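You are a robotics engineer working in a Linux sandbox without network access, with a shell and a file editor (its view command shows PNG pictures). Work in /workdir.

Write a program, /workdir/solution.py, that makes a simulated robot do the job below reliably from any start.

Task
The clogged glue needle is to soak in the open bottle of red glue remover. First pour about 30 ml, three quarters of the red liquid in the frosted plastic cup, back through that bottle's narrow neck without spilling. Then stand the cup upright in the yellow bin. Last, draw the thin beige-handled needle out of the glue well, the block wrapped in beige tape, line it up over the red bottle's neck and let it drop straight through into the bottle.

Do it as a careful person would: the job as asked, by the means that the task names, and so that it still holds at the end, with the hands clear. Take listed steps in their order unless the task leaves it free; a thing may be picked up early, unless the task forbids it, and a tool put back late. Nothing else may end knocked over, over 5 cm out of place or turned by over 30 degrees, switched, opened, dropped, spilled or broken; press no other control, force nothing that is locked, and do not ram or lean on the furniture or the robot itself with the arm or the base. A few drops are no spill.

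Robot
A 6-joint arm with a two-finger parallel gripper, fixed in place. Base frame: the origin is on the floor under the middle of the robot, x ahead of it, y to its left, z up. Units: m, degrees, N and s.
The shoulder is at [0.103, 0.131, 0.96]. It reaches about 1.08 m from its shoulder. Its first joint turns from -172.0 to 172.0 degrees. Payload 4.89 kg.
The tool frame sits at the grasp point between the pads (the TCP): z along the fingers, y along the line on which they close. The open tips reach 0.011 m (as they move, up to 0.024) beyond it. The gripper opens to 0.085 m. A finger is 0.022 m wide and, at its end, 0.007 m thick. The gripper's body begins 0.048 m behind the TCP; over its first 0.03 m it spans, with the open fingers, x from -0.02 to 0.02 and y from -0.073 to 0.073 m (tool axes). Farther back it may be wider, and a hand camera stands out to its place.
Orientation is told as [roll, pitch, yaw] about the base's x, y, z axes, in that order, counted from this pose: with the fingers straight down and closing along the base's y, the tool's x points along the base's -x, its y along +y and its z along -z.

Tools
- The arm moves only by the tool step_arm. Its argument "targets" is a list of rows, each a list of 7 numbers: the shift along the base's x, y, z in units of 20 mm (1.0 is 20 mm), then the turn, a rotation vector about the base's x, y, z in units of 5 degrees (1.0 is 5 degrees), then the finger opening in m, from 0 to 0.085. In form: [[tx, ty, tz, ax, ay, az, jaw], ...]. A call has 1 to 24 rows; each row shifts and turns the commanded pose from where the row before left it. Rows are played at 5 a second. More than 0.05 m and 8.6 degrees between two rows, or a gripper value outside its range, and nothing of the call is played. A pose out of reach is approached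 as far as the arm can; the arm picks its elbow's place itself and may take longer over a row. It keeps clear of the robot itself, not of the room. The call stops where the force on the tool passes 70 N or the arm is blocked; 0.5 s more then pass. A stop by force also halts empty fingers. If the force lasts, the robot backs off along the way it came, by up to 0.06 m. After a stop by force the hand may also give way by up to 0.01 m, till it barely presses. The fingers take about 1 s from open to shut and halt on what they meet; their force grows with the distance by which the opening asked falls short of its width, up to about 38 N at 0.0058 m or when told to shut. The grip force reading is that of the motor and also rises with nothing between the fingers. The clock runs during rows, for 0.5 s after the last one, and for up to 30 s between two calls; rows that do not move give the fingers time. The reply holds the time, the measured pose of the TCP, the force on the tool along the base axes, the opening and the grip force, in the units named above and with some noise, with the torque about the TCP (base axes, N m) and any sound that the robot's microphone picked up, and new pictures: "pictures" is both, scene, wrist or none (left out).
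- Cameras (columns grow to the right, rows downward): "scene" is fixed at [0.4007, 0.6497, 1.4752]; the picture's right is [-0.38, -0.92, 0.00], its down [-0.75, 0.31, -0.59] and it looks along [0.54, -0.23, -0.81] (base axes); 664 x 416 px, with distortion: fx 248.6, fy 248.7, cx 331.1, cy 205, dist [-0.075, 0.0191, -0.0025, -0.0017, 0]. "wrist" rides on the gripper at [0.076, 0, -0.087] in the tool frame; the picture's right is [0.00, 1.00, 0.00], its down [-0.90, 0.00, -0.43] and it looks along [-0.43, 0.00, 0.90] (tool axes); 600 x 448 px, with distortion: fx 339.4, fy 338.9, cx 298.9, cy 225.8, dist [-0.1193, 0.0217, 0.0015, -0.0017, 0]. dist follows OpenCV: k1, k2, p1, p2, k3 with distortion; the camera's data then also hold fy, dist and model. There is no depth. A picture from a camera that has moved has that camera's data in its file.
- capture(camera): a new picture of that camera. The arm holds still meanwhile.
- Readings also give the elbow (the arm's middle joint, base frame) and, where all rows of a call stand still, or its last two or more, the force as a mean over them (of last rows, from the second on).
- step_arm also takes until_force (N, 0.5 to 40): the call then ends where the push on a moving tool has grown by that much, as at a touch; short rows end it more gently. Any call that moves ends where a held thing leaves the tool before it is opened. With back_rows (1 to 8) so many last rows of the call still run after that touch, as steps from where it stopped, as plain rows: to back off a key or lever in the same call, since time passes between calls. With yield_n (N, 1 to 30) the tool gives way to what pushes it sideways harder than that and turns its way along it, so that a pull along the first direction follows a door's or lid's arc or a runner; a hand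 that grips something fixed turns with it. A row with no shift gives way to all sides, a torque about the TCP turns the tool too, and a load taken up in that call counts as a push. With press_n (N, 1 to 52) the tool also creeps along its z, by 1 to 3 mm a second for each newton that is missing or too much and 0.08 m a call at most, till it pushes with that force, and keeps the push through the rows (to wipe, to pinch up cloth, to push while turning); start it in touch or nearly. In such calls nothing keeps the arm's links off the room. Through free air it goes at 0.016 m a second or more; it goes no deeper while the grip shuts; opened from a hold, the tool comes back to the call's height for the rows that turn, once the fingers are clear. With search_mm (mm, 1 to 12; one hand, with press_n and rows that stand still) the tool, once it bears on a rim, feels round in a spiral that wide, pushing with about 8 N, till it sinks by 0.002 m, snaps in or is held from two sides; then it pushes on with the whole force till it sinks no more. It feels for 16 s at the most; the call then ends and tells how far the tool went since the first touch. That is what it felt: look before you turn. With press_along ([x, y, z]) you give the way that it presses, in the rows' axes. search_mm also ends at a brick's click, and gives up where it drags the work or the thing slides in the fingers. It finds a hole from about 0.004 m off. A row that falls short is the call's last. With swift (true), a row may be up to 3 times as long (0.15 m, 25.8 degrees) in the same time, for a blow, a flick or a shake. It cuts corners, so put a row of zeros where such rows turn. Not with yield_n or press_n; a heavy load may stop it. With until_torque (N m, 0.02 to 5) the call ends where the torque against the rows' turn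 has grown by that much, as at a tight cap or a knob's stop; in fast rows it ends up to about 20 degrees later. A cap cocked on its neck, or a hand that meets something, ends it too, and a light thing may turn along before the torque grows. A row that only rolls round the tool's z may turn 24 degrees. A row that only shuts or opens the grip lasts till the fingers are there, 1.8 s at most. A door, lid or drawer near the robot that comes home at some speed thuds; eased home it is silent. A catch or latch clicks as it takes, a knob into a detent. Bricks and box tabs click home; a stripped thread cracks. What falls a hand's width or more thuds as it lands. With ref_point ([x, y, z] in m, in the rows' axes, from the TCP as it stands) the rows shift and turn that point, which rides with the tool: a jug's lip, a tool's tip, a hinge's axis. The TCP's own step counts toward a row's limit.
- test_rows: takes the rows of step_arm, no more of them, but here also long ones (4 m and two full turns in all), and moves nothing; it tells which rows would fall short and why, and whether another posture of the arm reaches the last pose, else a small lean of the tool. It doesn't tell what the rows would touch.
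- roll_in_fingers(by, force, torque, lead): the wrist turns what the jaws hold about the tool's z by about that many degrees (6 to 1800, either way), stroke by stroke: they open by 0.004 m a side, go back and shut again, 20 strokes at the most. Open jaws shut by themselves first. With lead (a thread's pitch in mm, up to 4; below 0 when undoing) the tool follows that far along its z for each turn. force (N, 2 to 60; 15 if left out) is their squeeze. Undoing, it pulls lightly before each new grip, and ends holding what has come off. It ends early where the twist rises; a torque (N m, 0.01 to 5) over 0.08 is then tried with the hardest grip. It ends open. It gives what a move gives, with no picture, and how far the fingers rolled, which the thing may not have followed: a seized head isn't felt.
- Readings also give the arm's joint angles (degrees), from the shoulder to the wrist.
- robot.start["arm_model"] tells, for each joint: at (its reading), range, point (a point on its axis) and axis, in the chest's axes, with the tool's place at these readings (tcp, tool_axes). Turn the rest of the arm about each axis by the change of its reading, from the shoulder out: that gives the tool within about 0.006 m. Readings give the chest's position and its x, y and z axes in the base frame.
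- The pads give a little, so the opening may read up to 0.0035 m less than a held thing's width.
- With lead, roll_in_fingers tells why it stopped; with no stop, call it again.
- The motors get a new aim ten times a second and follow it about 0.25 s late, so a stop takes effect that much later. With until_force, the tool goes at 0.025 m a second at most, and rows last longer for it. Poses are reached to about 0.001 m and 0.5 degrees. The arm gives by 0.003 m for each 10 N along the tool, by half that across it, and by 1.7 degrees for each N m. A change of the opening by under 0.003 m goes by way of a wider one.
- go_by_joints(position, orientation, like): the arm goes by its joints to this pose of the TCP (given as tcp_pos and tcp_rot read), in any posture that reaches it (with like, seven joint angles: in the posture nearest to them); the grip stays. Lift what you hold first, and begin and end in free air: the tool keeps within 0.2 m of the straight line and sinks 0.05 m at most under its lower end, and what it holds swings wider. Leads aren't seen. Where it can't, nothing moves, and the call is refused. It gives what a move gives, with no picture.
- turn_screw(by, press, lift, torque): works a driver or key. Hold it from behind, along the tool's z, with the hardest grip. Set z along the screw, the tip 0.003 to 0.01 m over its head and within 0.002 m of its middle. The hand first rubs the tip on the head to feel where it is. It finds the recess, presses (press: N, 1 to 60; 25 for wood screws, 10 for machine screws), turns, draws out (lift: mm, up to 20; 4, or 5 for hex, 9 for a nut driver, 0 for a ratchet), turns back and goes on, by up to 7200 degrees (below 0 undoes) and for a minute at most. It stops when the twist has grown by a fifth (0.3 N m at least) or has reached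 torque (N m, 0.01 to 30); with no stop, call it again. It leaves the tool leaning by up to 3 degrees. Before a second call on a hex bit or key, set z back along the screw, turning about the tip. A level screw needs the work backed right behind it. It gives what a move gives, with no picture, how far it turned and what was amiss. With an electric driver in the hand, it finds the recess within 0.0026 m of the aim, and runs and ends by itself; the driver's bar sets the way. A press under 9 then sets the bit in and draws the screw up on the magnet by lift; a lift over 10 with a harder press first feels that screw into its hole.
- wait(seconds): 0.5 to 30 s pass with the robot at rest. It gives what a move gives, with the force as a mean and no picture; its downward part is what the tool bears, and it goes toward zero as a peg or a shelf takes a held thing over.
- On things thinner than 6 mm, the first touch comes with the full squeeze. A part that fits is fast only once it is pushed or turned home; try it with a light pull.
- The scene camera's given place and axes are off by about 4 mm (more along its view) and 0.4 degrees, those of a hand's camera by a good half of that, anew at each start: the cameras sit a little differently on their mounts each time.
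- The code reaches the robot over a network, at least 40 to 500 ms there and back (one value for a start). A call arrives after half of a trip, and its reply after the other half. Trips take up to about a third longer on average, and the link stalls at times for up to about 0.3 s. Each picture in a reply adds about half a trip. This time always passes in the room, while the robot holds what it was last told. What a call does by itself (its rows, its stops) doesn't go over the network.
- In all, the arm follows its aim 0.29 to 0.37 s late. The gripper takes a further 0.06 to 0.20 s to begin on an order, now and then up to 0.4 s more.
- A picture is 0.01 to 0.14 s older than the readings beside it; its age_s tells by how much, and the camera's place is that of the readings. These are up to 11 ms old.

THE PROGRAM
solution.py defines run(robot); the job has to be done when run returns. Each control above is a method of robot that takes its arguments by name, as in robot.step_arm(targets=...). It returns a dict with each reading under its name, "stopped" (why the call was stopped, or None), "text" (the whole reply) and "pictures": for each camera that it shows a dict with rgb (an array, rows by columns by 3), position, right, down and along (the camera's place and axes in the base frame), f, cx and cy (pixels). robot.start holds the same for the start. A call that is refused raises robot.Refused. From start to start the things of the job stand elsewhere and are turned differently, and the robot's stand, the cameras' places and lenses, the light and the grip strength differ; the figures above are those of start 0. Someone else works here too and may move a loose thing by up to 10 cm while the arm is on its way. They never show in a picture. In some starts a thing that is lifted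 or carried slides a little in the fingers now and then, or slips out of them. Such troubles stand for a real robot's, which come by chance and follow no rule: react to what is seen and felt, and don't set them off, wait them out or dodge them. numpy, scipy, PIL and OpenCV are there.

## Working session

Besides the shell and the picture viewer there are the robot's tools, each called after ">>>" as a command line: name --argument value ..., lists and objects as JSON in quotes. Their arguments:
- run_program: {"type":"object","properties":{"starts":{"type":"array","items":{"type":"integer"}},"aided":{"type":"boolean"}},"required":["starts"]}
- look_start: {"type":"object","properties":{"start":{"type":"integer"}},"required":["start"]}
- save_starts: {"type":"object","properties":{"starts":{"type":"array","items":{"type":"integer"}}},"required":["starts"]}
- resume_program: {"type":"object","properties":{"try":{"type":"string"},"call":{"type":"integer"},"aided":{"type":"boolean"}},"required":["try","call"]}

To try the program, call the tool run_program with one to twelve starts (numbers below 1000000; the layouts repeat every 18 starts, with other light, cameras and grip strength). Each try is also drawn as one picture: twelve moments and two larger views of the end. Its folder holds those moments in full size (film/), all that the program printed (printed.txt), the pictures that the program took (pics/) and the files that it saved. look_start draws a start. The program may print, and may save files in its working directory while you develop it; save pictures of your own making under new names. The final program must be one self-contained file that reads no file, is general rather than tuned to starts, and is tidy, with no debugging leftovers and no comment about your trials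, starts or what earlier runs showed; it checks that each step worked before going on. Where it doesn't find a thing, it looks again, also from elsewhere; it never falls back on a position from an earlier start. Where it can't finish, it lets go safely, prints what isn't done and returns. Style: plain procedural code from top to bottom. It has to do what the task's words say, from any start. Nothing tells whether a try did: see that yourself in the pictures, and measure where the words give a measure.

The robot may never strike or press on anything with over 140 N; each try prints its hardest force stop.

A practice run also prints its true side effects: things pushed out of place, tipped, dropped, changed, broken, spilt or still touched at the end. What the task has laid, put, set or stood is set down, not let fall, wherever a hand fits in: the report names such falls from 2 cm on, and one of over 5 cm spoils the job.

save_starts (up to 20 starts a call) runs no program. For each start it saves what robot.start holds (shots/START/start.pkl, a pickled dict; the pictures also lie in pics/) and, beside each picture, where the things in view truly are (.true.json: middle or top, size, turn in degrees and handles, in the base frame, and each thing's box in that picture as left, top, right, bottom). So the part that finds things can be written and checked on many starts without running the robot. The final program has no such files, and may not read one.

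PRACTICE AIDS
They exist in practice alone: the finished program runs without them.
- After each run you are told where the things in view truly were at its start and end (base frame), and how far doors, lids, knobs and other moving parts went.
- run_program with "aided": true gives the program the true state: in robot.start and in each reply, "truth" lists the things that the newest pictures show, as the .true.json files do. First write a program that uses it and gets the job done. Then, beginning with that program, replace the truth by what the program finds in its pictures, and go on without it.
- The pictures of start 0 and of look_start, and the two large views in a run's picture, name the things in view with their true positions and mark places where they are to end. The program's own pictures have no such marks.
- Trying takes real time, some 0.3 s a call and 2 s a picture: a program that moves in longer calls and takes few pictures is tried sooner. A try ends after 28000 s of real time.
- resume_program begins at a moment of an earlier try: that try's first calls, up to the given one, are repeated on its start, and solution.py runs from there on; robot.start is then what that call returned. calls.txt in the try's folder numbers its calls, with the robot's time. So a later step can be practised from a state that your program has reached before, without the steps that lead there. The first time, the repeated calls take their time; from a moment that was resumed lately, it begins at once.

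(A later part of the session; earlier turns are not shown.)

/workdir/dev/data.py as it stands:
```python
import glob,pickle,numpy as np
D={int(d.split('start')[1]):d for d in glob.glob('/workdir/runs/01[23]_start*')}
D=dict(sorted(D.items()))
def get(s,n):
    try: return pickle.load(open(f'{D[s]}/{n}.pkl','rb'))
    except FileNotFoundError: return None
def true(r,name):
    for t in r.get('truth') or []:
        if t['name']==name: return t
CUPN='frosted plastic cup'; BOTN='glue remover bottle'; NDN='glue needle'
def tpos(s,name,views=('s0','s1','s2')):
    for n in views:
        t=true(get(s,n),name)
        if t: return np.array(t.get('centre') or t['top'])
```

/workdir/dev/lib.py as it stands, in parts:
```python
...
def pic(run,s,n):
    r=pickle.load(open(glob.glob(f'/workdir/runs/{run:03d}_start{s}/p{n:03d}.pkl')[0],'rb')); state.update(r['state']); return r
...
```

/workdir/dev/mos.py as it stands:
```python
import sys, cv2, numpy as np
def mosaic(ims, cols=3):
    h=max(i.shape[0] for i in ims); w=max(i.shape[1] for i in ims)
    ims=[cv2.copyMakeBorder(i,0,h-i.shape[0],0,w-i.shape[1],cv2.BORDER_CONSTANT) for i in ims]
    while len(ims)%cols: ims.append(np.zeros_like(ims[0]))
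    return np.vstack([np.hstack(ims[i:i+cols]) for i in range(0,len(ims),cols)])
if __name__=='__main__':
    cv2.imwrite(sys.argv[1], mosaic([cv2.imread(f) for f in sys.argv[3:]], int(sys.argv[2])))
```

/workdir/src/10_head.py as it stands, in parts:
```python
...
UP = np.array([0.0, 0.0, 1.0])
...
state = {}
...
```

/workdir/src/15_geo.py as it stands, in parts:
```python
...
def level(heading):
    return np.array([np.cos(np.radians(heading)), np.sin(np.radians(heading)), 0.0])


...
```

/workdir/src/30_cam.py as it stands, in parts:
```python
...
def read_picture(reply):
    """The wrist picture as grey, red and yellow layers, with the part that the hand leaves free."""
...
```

View /workdir/pics/m.png

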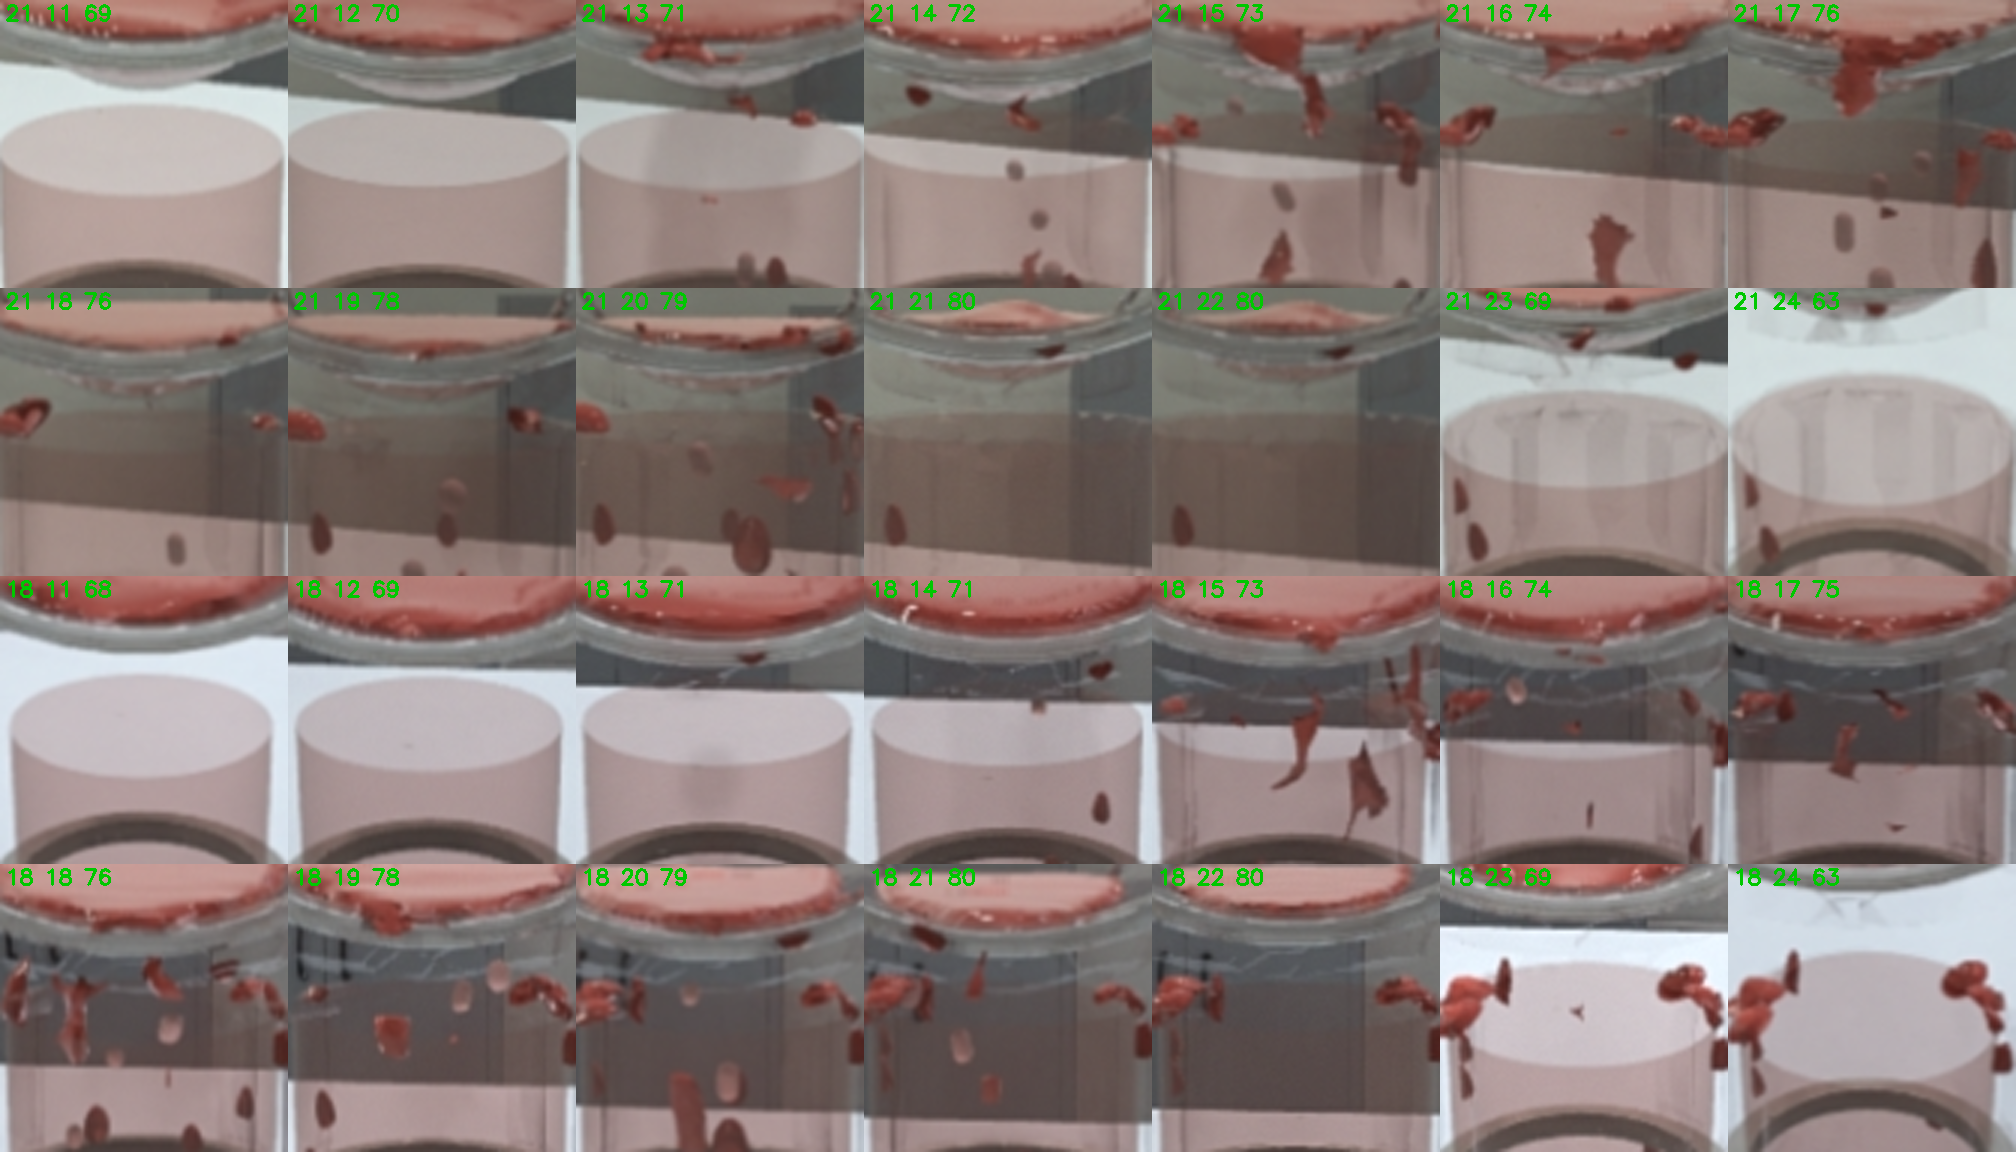

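```bash
cd /workdir/dev; cat > t_j.py <<'E'
from lib import *
for s in (18,21):
  for n in range(10,23):
    r=pic(21,s,n); c=state['tcp'].copy(); a=state['axes'].copy(); h=state['heading']; B=np.array([level(h),level(h+90),UP]); v=read_picture(r)
    print(s,n,(B@(v['tcp']-c)*1000).round(1),(B@Rotation.from_matrix(v['tool']@a.T).as_rotvec(degrees=True)).round(2))
E
python3 t_j.py; cat x1.py only_pour.py
```

```text
18 10 [ 0.2  0.  -0.1] [ 0.24 -0.2  -0.19]
18 11 [ 0.6  0.1 -0.4] [-0.09 -0.32 -0.2 ]
18 12 [ 0.4  0.1 -0.6] [ 0.04  0.05 -0.19]
18 13 [ 0.7  0.2 -0.4] [ 0.19  0.1  -0.18]
18 14 [ 0.4  0.5 -0.2] [-0.06 -0.35 -0.19]
18 15 [ 0.8  0.3 -0.4] [ 0.08 -0.05 -0.2 ]
18 16 [ 0.5 -0.5 -0.7] [-0.14 -0.36 -0.19]
18 17 [ 0.1 -0.1 -0.4] [ 0.02 -0.06 -0.2 ]
18 18 [ 0.5  0.2 -0.6] [-0.23 -0.29 -0.2 ]
18 19 [-0.1  0.2  0.2] [-0.07  0.03 -0.19]
18 20 [ 0.3 -0.7 -0.8] [ 0.19 -0.06 -0.2 ]
18 21 [ 0.7 -0.2 -0.5] [-0.05 -0.24 -0.19]
18 22 [ 0.3 -0.2  0.2] [-0.04 -0.27 -0.2 ]
21 10 [-0.1 -0.9  0.1] [-0.03 -0.28 -0.07]
21 11 [-0.4  0.3 -0.3] [ 0.05  0.06 -0.09]
21 12 [ 0.1 -0.  -0.1] [-0.03  0.19 -0.09]
21 13 [0.1 0.3 0.8] [ 0.19 -0.13 -0.07]
21 14 [ 0.1 -0.5 -0.4] [ 0.1   0.   -0.09]
21 15 [-1.4 -0.   0.5] [ 0.01  0.15 -0.11]
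21 16 [-0.8 -0.   0.2] [-0.04 -0.31 -0.09]
21 17 [-0.1 -0.3  0.6] [ 0.17  0.17 -0.1 ]
21 18 [ 0.6 -0.2 -0.3] [-0.18 -0.14 -0.12]
21 19 [-1.  -0.3 -0.8] [-0.13 -0.01 -0.15]
21 20 [-1.1 -0.1 -0.1] [ 0.17 -0.14 -0.17]
21 21 [-0.9 -0.6  0.8] [ 0.17  0.07 -0.18]
21 22 [-1.  -0.5  1. ] [ 0.17  0.22 -0.19]
import os
_s = int(os.getcwd().split('start')[-1])
RATE, LIP_SHORT, LIP_GAP = {17: (0.5, 0.002, 0.005), 9: (0.5, 0.004, 0.005), 5: (1.0, 0.002, 0.005), 2: (0.5, 0.000, 0.005), 3: (0.3, 0.002, 0.005), 4: (1.0, 0.004, 0.005)}[_s]
def bottle_view():
    n = state["places"]["bottle"]
    hold_lip(DRY_TILT, 0.05, rest=0)
    move(n - UP * 0.035, None, state["seat"][3] + DRY_TILT, LENS + 0.2 * GAZE, speed=0.05, picture=True, rest=8)
    hold_lip(DRY_TILT, 0.05, rest=0)
def ramp(a, b, rate):
    aim = state["places"]["bottle"] - level(state["heading"]) * LIP_SHORT + UP * LIP_GAP
    seat = state["seat"]; lip = seat_point(seat, LIP); poses = []
    p0 = state["tcp"] + state["axes"] @ lip; q0 = state["pitch"]
    for t in np.linspace(0, 1, int((b - a) / rate * 5) + 2)[1:]:
        R = tool_axes(state["heading"], q0 + t * (seat[3] + b - q0)); poses.append((p0 + (aim - p0) * min(1, 3 * t) - R @ lip, R))
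    state["pitch"] = seat[3] + b
    v = read_picture(play(poses, rest=0, picture=True)); track_cup(v); measure_cup(v, state["seat"])
def pour():
    pick_up_cup()
    track_cup(close_in("bottle", look_at_bottle))
    plan = plan_pour(state["seat"]); seat = state["seat"]
    move(state["places"]["bottle"] + UP * 0.08, plan[0], seat[3] + DRY_TILT - 8, seat_point(seat, LIP), speed=0.08, spin=20, rest=0)
    bottle_view()
    line_up_cup()
    hold_lip(64, 0.007, spin=6); hold_lip(67.5, LIP_GAP + 0.001, spin=3)
    T = np.linspace(67.5, 79, 7)
    for a, b in zip(T, T[1:]): ramp(a, b, RATE)
    v = hold_lip(79, LIP_GAP, rest=4); measure_cup(v, state["seat"])
    v = hold_lip(70, 0.007, rest=3); measure_cup(v, state["seat"])
    for rest in (1, 0, 8):
        v = hold_lip(DRY_TILT, 0.02, rest=rest); measure_cup(v, state["seat"])
    bottle_view()
    hold_lip(DRY_TILT, 0.02); hold_lip(70, 0.007); hold_lip(78, LIP_GAP, spin=5)
    ramp(78, 84, 1); ramp(84, 92, 2); hold_lip(92, LIP_GAP, rest=6); hold_lip(70, 0.007)
    bottle_view()
def bin_the_cup(): pass
def drop_the_needle(): pass
def drop_the_needle():
    look_at(state["places"]["bottle"] - UP * 0.05, facing(state["places"]["bottle"]), 120, 0.25)
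```

```bash
cd /workdir && ls src dev && wc -l src/*.py && cat build.sh && cat src/10_head.py src/50_job.py
```

```text
dev:
base.py
brief.py
cal.py
cal2.py
data.py
dry.py
e1.py
e2.py
e3.py
e4.py
e5.py
e6.py
ed.py
geo.py
layouts.pkl
lib.py
mos.py
mounts.pkl
nl.sh
only_pour.py
plan.py
queue.txt
rec.py
show.py
t_bin.py
t_end.py
t_fing.py
t_g.py
t_h.py
t_hand.py
t_j.py
t_mount.py
t_n.py
t_n2.py
t_n3.py
t_n4.py
t_n5.py
t_n6.py
t_n7.py
t_neck.py
t_p.py
t_plan.py
t_spot.py
t_str.py
t_v.py
t_v2.py
x1.py
x2.py
z.py

src:
10_head.py
15_geo.py
20_arm.py
30_cam.py
40_find.py
42_needle.py
45_held.py
50_job.py
   62 src/10_head.py
   61 src/15_geo.py
  163 src/20_arm.py
  154 src/30_cam.py
  136 src/40_find.py
   54 src/42_needle.py
   67 src/45_held.py
  462 src/50_job.py
 1159 total
#!/bin/bash
# ./build.sh [dev files...]  -> solution.py
cd /workdir; cat src/*.py "$@" > solution.py; python3 -m py_compile solution.py; rm -rf __pycache__; wc -l solution.py
"""Pour three quarters of the cup into the remover bottle, bin the cup, drop the needle in the bottle.

Lengths are in metres, angles in degrees, volumes in millilitres. The hand's attitude is a heading and
a pitch: the fingers point along the heading, that far below level, with the camera on the upper side.
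"""
import cv2
import numpy as np
from scipy.ndimage import gaussian_filter1d
from scipy.optimize import brentq, least_squares, minimize
from scipy.spatial.transform import Rotation

UP = np.array([0.0, 0.0, 1.0])
ORIGIN = np.zeros(3)

# The robot.
SHOULDER = np.array([0.06, 0.0, 0.96])
UPPER_ARM, FOREARM = 0.425, 0.392
WRIST_BACK, WRIST_LINK, WRIST_SIDE = 0.242, 0.1, 0.134
STRETCH = UPPER_ARM + FOREARM - 0.006
OPEN = 0.085
LENS = np.array([0.0757, 0.0, -0.087])
LENS_AXES = np.array([[0.0, 1.0, 0.0], [-0.9027, 0.0, -0.4303], [-0.4303, 0.0, 0.9027]])
GAZE = np.array([-0.23, 0.0, 0.973])
HEADINGS = np.arange(0, 500, 5.0)
FINGER_EDGES = np.array([
    [[-10.7, 42.5, 3.5], [-10.7, 42.5, -22.5]], [[7.3, 41.4, 7.5], [-6.7, 41.6, 7.5]],
    [[11.3, 43, 8], [11.3, 47.5, 8]], [[11.3, 48.6, 5.5], [11.3, 48.6, 1.5]]]) / 1000
EDGE_CONTRAST = {"grey": 0.03, "pale": 0.03, "red": 0.015, "yellow": 0.04}
HAND_BALLS = np.array([
    [0, 0.02, -0.068, 0.025], [0, -0.02, -0.068, 0.025], [0, 0.025, -0.1, 0.033], [0, -0.025, -0.1, 0.033],
    [0, 0, -0.125, 0.04], [0, 0, -0.17, 0.045], [0, 0, -WRIST_BACK, 0.065],
    [0.085, 0, -0.105, 0.035], [0.05, 0, -0.125, 0.03], [-0.052, 0, -0.125, 0.03]])

# The bench, and the sizes of the things on it.
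BENCH = 0.75
CARRY = BENCH + 0.24
RIM_HEIGHT, RIM_RADIUS, RIM_THICKNESS = 0.085, 0.0364, 0.002
CUP_DEPTH, CUP_MOUTH, CUP_FLOOR, FOOT_RADIUS = 0.083, 0.0356, 0.0292, 0.028
BOTTLE_RADIUS, NECK_RADIUS, NECK_TOP = 0.0235, 0.011, BENCH + 0.133
COLLAR_RADIUS, COLLAR_DROP, COLLAR_THICKNESS = 0.0135, 0.0157, 0.0022
GLUE_RADIUS, GLUE_TOP = 0.028, BENCH + 0.126
BIN_WIDTH, BIN_LENGTH, BIN_HEIGHT, BIN_FLOOR = 0.148, 0.232, 0.125, BENCH + 0.004
WELL_MOUTH = BENCH + 0.039
NEEDLE_LENGTH, HANDLE_LENGTH = 0.068, 0.025

# The work.
CUP_GRIP, CUP_JAW = 0.019, 0.06
LIP = np.array([RIM_RADIUS, 0.0, 0.0])
LIP_SHORT, LIP_GAP, LIP_HEAD = 0.004, 0.005, 0.0008
DRY_TILT, POUR_RATE = 58, 0.6
VOLUME_LEFT = 30 / 0.75 - 30
NEEDLE_JAW, NARROW_JAW, NEEDLE_DIP = 0.02, 0.011, 0.008

state = {}


class Setback(Exception):
    """Something went wrong that another attempt may put right."""


class Unfinished(Exception):
    """A step can't be completed."""


# Looking round

SPOTTERS = {"cup": (spot_cup, 0.47), "bottle": (spot_bottle, 0.48), "bin": (spot_bin, 0.72),
            "well": (spot_well, 0.7), "glue bottle": (spot_glue_bottle, 0.82)}


def notice(name, views):
    spot, enough = SPOTTERS[name]
    score, place = best_of(map(spot, views))
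    if score > enough:
        state["places"][name] = place
    return score > enough


def lookout(bearing, distance):
    return at_height(SHOULDER + level(bearing) * distance, BENCH)


def overview(place):
    return look_at(place, facing(place), 84, 0.52)


def search(name, skip=0):
    """Look over the bench from one place after another, beginning near where the thing was last."""
    places = [lookout(bearing, distance) for distance in (0.9, 0.7, 1.05) for bearing in (58, 32, 80, 10, 45)]
    if name in state["places"]:
        places.sort(key=lambda place: apart(place, state["places"][name]))
    if not any(notice(name, [read_picture(overview(place))]) for place in places[skip:] + places[:skip]):
        raise Unfinished(f"the {name} can't be found")


def survey():
    replies = [overview(lookout(bearing, 0.77)) for bearing in (15, 45, 70)]
    calibrate(replies)
    views = [read_picture(reply) for reply in replies]
    for name in SPOTTERS:
        if not notice(name, views) and name != "glue bottle":
            search(name)


def close_in(name, take_picture):
    """Look at a thing from close by till it is where it was last seen; search for it if it has gone."""
    for attempt in range(5):
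        before = state["places"][name]
        view = read_picture(take_picture())
        notice("glue bottle", [view])
        if not notice(name, [view]):
            search(name, attempt)
        elif apart(before, state["places"][name]) < 0.01:
            return view
    raise Setback(f"the {name} is not seen clearly")


# The cup

def plan_pour(seat):
    neck, lip = state["places"]["bottle"], seat_point(seat, LIP)
    stages = ((DRY_TILT, 0.025), (68, LIP_GAP), (86, LIP_GAP))
    return choose([(1e-4 * abs(heading - facing(neck) + 5),
                    [pose_with(lip, neck + UP * gap, heading, seat[3] + tilt) for tilt, gap in stages])
                   for heading in HEADINGS], 2 * RIM_RADIUS, ["cup", "bottle"])


def fresh_seat():
    """How to hold the cup: with the flattest hand that reaches both the cup and the bottle."""
    for pitch in (70, 76, 82, 88, 94):
        seat = np.r_[UP * CUP_GRIP @ tool_axes(0, pitch), pitch]
        if plan_pour(seat) and plan_cup_grip(pitch):
            return seat
    raise Unfinished("there is no clear way to take the cup and pour from it")


def plan_cup_grip(pitch):
    grip = at_height(state["places"]["cup"], BENCH + RIM_HEIGHT - CUP_GRIP)
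    return choose([(5e-5 * abs(heading - facing(grip)), [(grip + UP * lift, heading, pitch) for lift in (0, 0.1)])
                   for heading in HEADINGS], OPEN, ["cup"])


def hover_over_cup(height):
    grip, heading, pitch = plan_cup_grip(fresh_seat()[3])
    return travel(grip + UP * height, heading, pitch, picture=True, rest=2)


def blend(old, new, noise):
    """Take a real change at once, and average one that may be noise."""
    return new if np.any(np.abs(new - old) > noise) else old + 0.4 * (new - old)


def track_cup(view):
    score, seat = fit_held_cup(view, state["seat"])
    if score < 0.25:
        raise Setback("the cup is not seen in the fingers")
    state["seat"] = blend(state["seat"], seat, [0.002, 0.002, 0.002, 1.8])


def pick_up_cup():
    set_jaw(OPEN)
    notice("bottle", [close_in("cup", lambda: hover_over_cup(0.14))])
    close_in("cup", lambda: hover_over_cup(0.06))
    seat = fresh_seat()
    grip, heading, pitch = plan_cup_grip(seat[3])
    travel(grip + UP * 0.04, heading, pitch)
    if move(grip, speed=0.04, touch=5)["stopped"]:
        raise Setback("the fingers met something on the way to the cup")
    state.update(held="cup", seat=seat)
    state["places"]["free spot"] = at_height(grip, BENCH)
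    set_jaw(CUP_JAW)
    track_cup(read_picture(move(grip + UP * 0.015, speed=0.03, picture=True, rest=2)))
    rise()


def set_cup_down(floor):
    """Lower the cup, upright, till it stands on this spot; then let go and rise."""
    foot = -UP * RIM_HEIGHT
    for height in (0.04, 0.012):
        seat = state["seat"]
        reply = move(floor + UP * height, pitch=seat[3], point=seat_point(seat, foot), speed=0.06, picture=True, touch=8)
        if reply["stopped"]:
            raise Setback("something is in the cup's way down")
        track_cup(read_picture(reply))
    seat = state["seat"]
    move(floor + UP * 0.007, pitch=seat[3], point=seat_point(seat, foot), speed=0.03, spin=10)
    if not move(floor - UP * 0.01, point=seat_point(seat, foot), speed=0.01, touch=3)["stopped"]:
        raise Setback("the cup met nothing to stand on")
    state["held"] = None
    set_jaw(OPEN)
    rise()


def look_at_bottle():
    neck = state["places"]["bottle"]
    return look_at(neck, facing(neck) - 5, min(state["seat"][3] + 35, 115), 0.22)


def track_neck(view):
    score, neck = fit_bottle(view, state["places"]["bottle"], 0.003)
    if score < 0.36:
        raise Setback("the bottle's neck is not where it was")
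    state["places"]["bottle"] = blend(state["places"]["bottle"], neck, 0.003)


def hold_lip(tilt, gap, spin=12, rest=2, **options):
    """Tilt the cup about its lip, held this far over the neck; then see where both are."""
    aim = state["places"]["bottle"] - level(state["heading"]) * LIP_SHORT + UP * gap
    seat = state["seat"]
    view = read_picture(move(aim, pitch=seat[3] + tilt, point=seat_point(seat, LIP),
                             speed=0.05, spin=spin, rest=rest, picture=True, **options))
    track_cup(view)
    track_neck(view)
    return view


def tilt_leaving(volume):
    return brentq(lambda tilt: cup_volume(tilt, LIP_HEAD) - volume, 20, 89)


def gauge(views):
    volumes = [volume for volume in (measure_cup(view, state["seat"]) for view in views) if volume]
    if not volumes:
        raise Setback("the liquid in the cup is not seen")
    return np.median(volumes)


def tip_cup(first_tilt, last_tilt):
    """Tilt slowly, so that the stream stays narrow, then back; gives what is left in the cup."""
    hold_lip(first_tilt - 3, LIP_GAP + 0.002, spin=6)
    hold_lip(first_tilt, LIP_GAP + 0.001, spin=3)
    for tilt in np.linspace(first_tilt, last_tilt, int((last_tilt - first_tilt) / 1.2) + 2)[1:]:
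        hold_lip(tilt, LIP_GAP, spin=POUR_RATE, rest=0, steady=True)
    hold_lip(last_tilt, LIP_GAP, rest=4)
    return gauge([hold_lip(DRY_TILT + 11, LIP_GAP + 0.002, rest=3), hold_lip(DRY_TILT + 5, 0.01), hold_lip(DRY_TILT, 0.015)])


def back_off_cup():
    """Stop any flow, then lift the lip clear and right the cup."""
    seat = state["seat"]
    lip = seat_point(seat, LIP)
    for tilt, lift in ((DRY_TILT, 0.002), (DRY_TILT - 10, 0.05), (10, 0.06)):
        if state["pitch"] > seat[3] + tilt + 1:
            move(state["tcp"] + state["axes"] @ lip + UP * lift, pitch=seat[3] + tilt, point=lip,
                 speed=0.08, spin=20, rest=0)


def pour():
    if not state["held"]:
        pick_up_cup()
    track_cup(close_in("bottle", look_at_bottle))
    plan = plan_pour(state["seat"])
    if not plan:
        put_cup_back()
        raise Setback("the bottle can't be reached with this grip")
    seat = state["seat"]
    move(state["places"]["bottle"] + UP * 0.08, plan[1], seat[3] + DRY_TILT - 8, seat_point(seat, LIP),
         speed=0.08, spin=20, rest=0)
    volume = gauge([hold_lip(DRY_TILT, 0.02), hold_lip(DRY_TILT, 0.012)])
    last_tilt = tilt_leaving(VOLUME_LEFT)
    for _ in range(4):
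        if volume < VOLUME_LEFT + 2.5:
            break
        volume = tip_cup(min(tilt_leaving(volume * 1.25), last_tilt - 2), last_tilt)
        last_tilt += min(0.8 * (tilt_leaving(VOLUME_LEFT) - tilt_leaving(volume)), 2)
    back_off_cup()
    print(f"About {volume:.0f} ml are left in the cup; {VOLUME_LEFT:.0f} should be.")
    if volume > VOLUME_LEFT + 4:
        raise Setback("too little ran out of the cup")


def put_cup_back():
    plan = plan_cup_grip(state["seat"][3])
    if not plan:
        raise Unfinished("the cup's old place can't be reached")
    grip, heading, pitch = plan
    travel(at_height(grip, CARRY), heading, pitch)
    set_cup_down(at_height(grip, BENCH))


def plan_bin():
    """A spot on the bin's floor, and a heading that leaves the hand most room between the walls."""
    pose, seat = state["places"]["bin"], state["seat"]
    options = []
    for heading in (pose[2] + 90) % 15 + np.arange(0, 500, 15):
        for along, across in np.mgrid[-0.04:0.041:0.02, -0.016:0.017:0.008].reshape(2, -1).T:
            rim = at_height(in_bin(pose, np.array([along, across, 0])), BIN_FLOOR + RIM_HEIGHT)
            cost = 0.05 * abs(along) + 0.3 * abs(across) + 2e-5 * abs(heading - facing(pose))
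            options.append((cost, [pose_with(seat[:3], rim + UP * lift, heading, seat[3]) for lift in (0, 0.14)]))
    plan = choose(options, OPEN, ["cup"])
    if not plan:
        raise Unfinished("the hand can't reach into the bin")
    tcp, heading, pitch = plan
    return heading, at_height(tcp + tool_axes(heading, pitch) @ seat[:3], BIN_FLOOR)


def hover_over_bin():
    heading, floor = plan_bin()
    seat = state["seat"]
    return travel(at_height(floor, CARRY + CUP_GRIP), heading, seat[3], seat[:3], picture=True, rest=2)


def cup_stands_in_bin():
    pose = state["places"]["bin"]
    offset = state["places"]["cup"] - pose
    return abs(offset @ level(pose[2])) < BIN_LENGTH / 2 and abs(offset @ level(pose[2] + 90)) < BIN_WIDTH / 2


def bin_the_cup():
    if state["held"]:
        track_cup(close_in("bin", hover_over_bin))
        hover_over_bin()
        set_cup_down(plan_bin()[1])
    middle = at_height(state["places"]["bin"], BIN_FLOOR)
    if not notice("cup", [read_picture(play([], picture=True))]):
        if not notice("cup", [read_picture(look_at(middle, facing(middle), 76, 0.33))]):
            search("cup")
    if not cup_stands_in_bin():
        pick_up_cup()
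        raise Setback("the cup is not in the bin")


# The needle

def views_round(place, distance):
    return [read_picture(look_at(place, facing(place) + turn, 100, distance)) for turn in (-65, 55, -5)]


def in_well(needle):
    middle, way = needle
    return way[2] < -0.8 and np.linalg.norm(np.cross(state["places"]["well"] - middle, way)) < 0.01


def likeliest_needle(views):
    """The needle in the well, or else lying about with both handle and shaft plain to see; or None."""
    finds = []
    for score, needle in spot_needles(views):
        shaft = needle_scores(views, needle[:1], needle[1:])[1][0]
        loose = score > 0.55 and shaft > 0.33 and needle[0, 2] < WELL_MOUTH
        if loose or (in_well(needle) and score > 0.25):
            finds.append((score + 0.3 * in_well(needle), needle))
    return best_of(finds)[1]


def find_needle():
    if "needle" not in state["places"]:
        close_in("well", lambda: look_at(state["places"]["well"], facing(state["places"]["well"]), 90, 0.3))
        state["places"]["needle"] = state["places"]["well"]
    last = at_height(state["places"]["needle"], WELL_MOUTH)
    for place in [last, *(last + 0.13 * spokes(4))]:
        needle = likeliest_needle(views_round(place, 0.29))
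        if needle is not None:
            return needle
    raise Unfinished("the needle can't be found")


def plan_needle_grip(needle):
    """Close across the handle: deep in the fingers if it stands, with their very ends if it lies."""
    middle, way = needle
    stands = middle[2] > BENCH + 0.045
    options = []
    for heading in HEADINGS:
        askew = abs(way @ level(heading + 90))
        slope = np.degrees(np.arctan2(-way[2], way @ level(heading)))
        best = slope + np.clip(90 - slope, 30, 84)
        spent = sum(abs(heading - old) < 15 for place, old in state["tried"] if apart(place, middle) < 0.01)
        for pitch in [best] if stands else [best, 80, 85, 90, 95, 100, 110]:
            bite = [0.003, 0, 0.004] if stands else [np.clip((pitch - 90) / 2500, -0.004, 0.007), 0, 0.016]
            if askew < 0.72 and 55 < pitch < 130:
                cost = 0.06 * askew + 0.001 * min(abs(pitch - best), 25) + 0.01 * spent
                options.append((cost, [pose_with(np.array(bite), middle, heading, pitch)]))
    plan = choose(options, NARROW_JAW, ["well"], least_gap=-0.006)
    if not plan:
        raise Unfinished("the hand can't get at the needle")
    return plan


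def pick_up_needle():
    set_jaw(OPEN)
    needle = find_needle()
    middle, way = needle
    grip, heading, pitch = plan_needle_grip(needle)
    state["places"]["needle"] = middle
    state["tried"].append((middle, heading))
    across = level(heading + 90)
    out, state["jaw"] = (-way, NEEDLE_JAW) if in_well(needle) else (UP, NARROW_JAW + 0.025 * abs(way @ across))
    view = read_picture(travel(grip + out * 0.035, heading, pitch, picture=True, rest=2))
    shifts = np.linspace(-0.004, 0.004, 33)[:, None] * across
    handle, shaft = needle_scores([view], middle + shifts, np.tile(way, (len(shifts), 1)))
    if handle.max() + shaft.max() < 0.38:
        raise Setback("the needle is not in front of the fingers")
    if move(grip + shifts[handle.argmax()], speed=0.02, touch=3, rest=2)["stopped"] and in_well(needle):
        move(state["tcp"] + UP * 0.001)
    tip = (middle + way * (NEEDLE_LENGTH - HANDLE_LENGTH / 2) - state["tcp"]) @ state["axes"]
    forward, _, along = way @ state["axes"]
    state.update(held="needle", seat=np.array([tip[0], 0, tip[2], 90 + np.degrees(np.arctan2(forward, along))]))
    set_jaw(0.0)
    move(state["tcp"] + out * 0.06, speed=0.03)
    rise()


def lay_needle_down():
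    """Lay the needle where the cup stood, turned so that the hand can take it up well."""
    spot, seat = state["places"]["free spot"], state["seat"]
    options = []
    for heading in HEADINGS:
        tcp = spot - level(heading) * (NEEDLE_LENGTH - HANDLE_LENGTH) / 2 + UP * 0.018
        for about in [0] if seat[3] > 90 else [-180, 180]:
            options.append((0, [(tcp, heading + about, (seat[3] - 90) % 180), (tcp, heading, 80)]))
    plan = choose(options, NEEDLE_JAW, ["well"])
    if not plan:
        raise Unfinished("there is no room to lay the needle down")
    tcp, heading, pitch = plan
    travel(tcp + UP * 0.05, heading, pitch)
    if move(tcp, speed=0.02, touch=3)["stopped"]:
        move(state["tcp"] + UP * 0.001)
    state["held"] = None
    state["places"]["needle"] = spot
    set_jaw(NARROW_JAW)
    rise()


def plan_drop():
    """Hang the needle plumb, or nearly so where the wrist would come too low."""
    neck, seat = state["places"]["bottle"], state["seat"]
    return 100 < seat[3] < 195 and choose(
        [(1e-4 * abs(heading - facing(neck) + 5),
          [pose_with(seat[:3], neck + UP * gap, heading, min(seat[3], 168)) for gap in (-NEEDLE_DIP, 0.02)])
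         for heading in HEADINGS], NEEDLE_JAW, ["bottle"])


def aim_needle(gap, **options):
    """Point the needle at the middle of the neck, with its tip this far short of it."""
    return move(state["places"]["bottle"], point=seat_point(state["seat"], -UP * gap), **options)


def track_needle(view):
    score, seat = fit_held_needle(view, state["seat"])
    if score > 0.45:
        state["seat"] = seat
    return score > 0.45


def line_up_needle():
    """Bring the needle's tip to a little over the neck, with both in sight."""
    track_needle(close_in("bottle", look_at_bottle))
    plan = plan_drop()
    if not plan:
        lay_needle_down()
        raise Setback("the needle can't be held over the bottle with this grip")
    _, heading, pitch = plan
    travel(state["places"]["bottle"] + UP * 0.06, heading, pitch, state["seat"][:3])
    for gap in (0.035, 0.025, 0.025, 0.045, 0.03, 0.03):
        before = state["seat"]
        view = read_picture(aim_needle(gap, speed=0.06, picture=True, rest=2))
        if pitch < 150:
            track_neck(view)
        if track_needle(view) and gap <= 0.03 and np.abs(state["seat"] - before).max() < 0.003:
            return
    raise Setback("the needle is not seen in the fingers")


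def drop_the_needle():
    if not state["held"]:
        pick_up_needle()
    line_up_needle()
    neck, lean = state["places"]["bottle"], state["seat"][3] - state["pitch"]
    if aim_needle(-NEEDLE_DIP - 0.0007 * lean, speed=0.02, touch=2.5, rest=2)["stopped"]:
        raise Setback("the needle's tip met the bottle")
    state["held"] = None
    state["places"]["needle"] = neck
    if track_needle(read_picture(set_jaw(NEEDLE_JAW, picture=True))):
        state["held"] = "needle"
        set_jaw(0.0)
        raise Setback("the needle clings to a finger")
    rise()
    set_jaw(OPEN)
    if likeliest_needle(views_round(at_height(neck, BENCH), 0.34)) is not None:
        raise Setback("the needle missed the bottle")


# The whole job

def get_clear():
    if state["held"] == "cup":
        back_off_cup()
    rise()


def persist(step):
    for _ in range(12):
        try:
            get_clear()
            return step()
        except Setback as setback:
            print(f"Trying again: {setback}.")
    raise Unfinished("it failed each time")


def let_go():
    """Put down whatever is held, where the cup was taken from."""
    if state["held"] == "cup":
        put_cup_back()
    if state["held"] == "needle":
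        lay_needle_down()


def run(robot):
    state.clear()
    state.update(robot=robot, jaw=OPEN, held=None, mount=ORIGIN, places={}, tried=[])
    note_pose(robot.start)
    steps = {"find the things": survey, "pour the remover into its bottle": pour,
             "stand the cup in the bin": bin_the_cup, "drop the needle into the bottle": drop_the_needle}
    try:
        for name in list(steps):
            persist(steps[name])
            del steps[name]
        print("Done.")
    except (Unfinished, robot.Refused) as trouble:
        print(f"Stopped: {trouble}. Not done: {'; '.join(steps)}.")
        try:
            persist(let_go)
        except (Unfinished, robot.Refused) as trouble:
            print(f"The {state['held']} could not be put down: {trouble}.")
```

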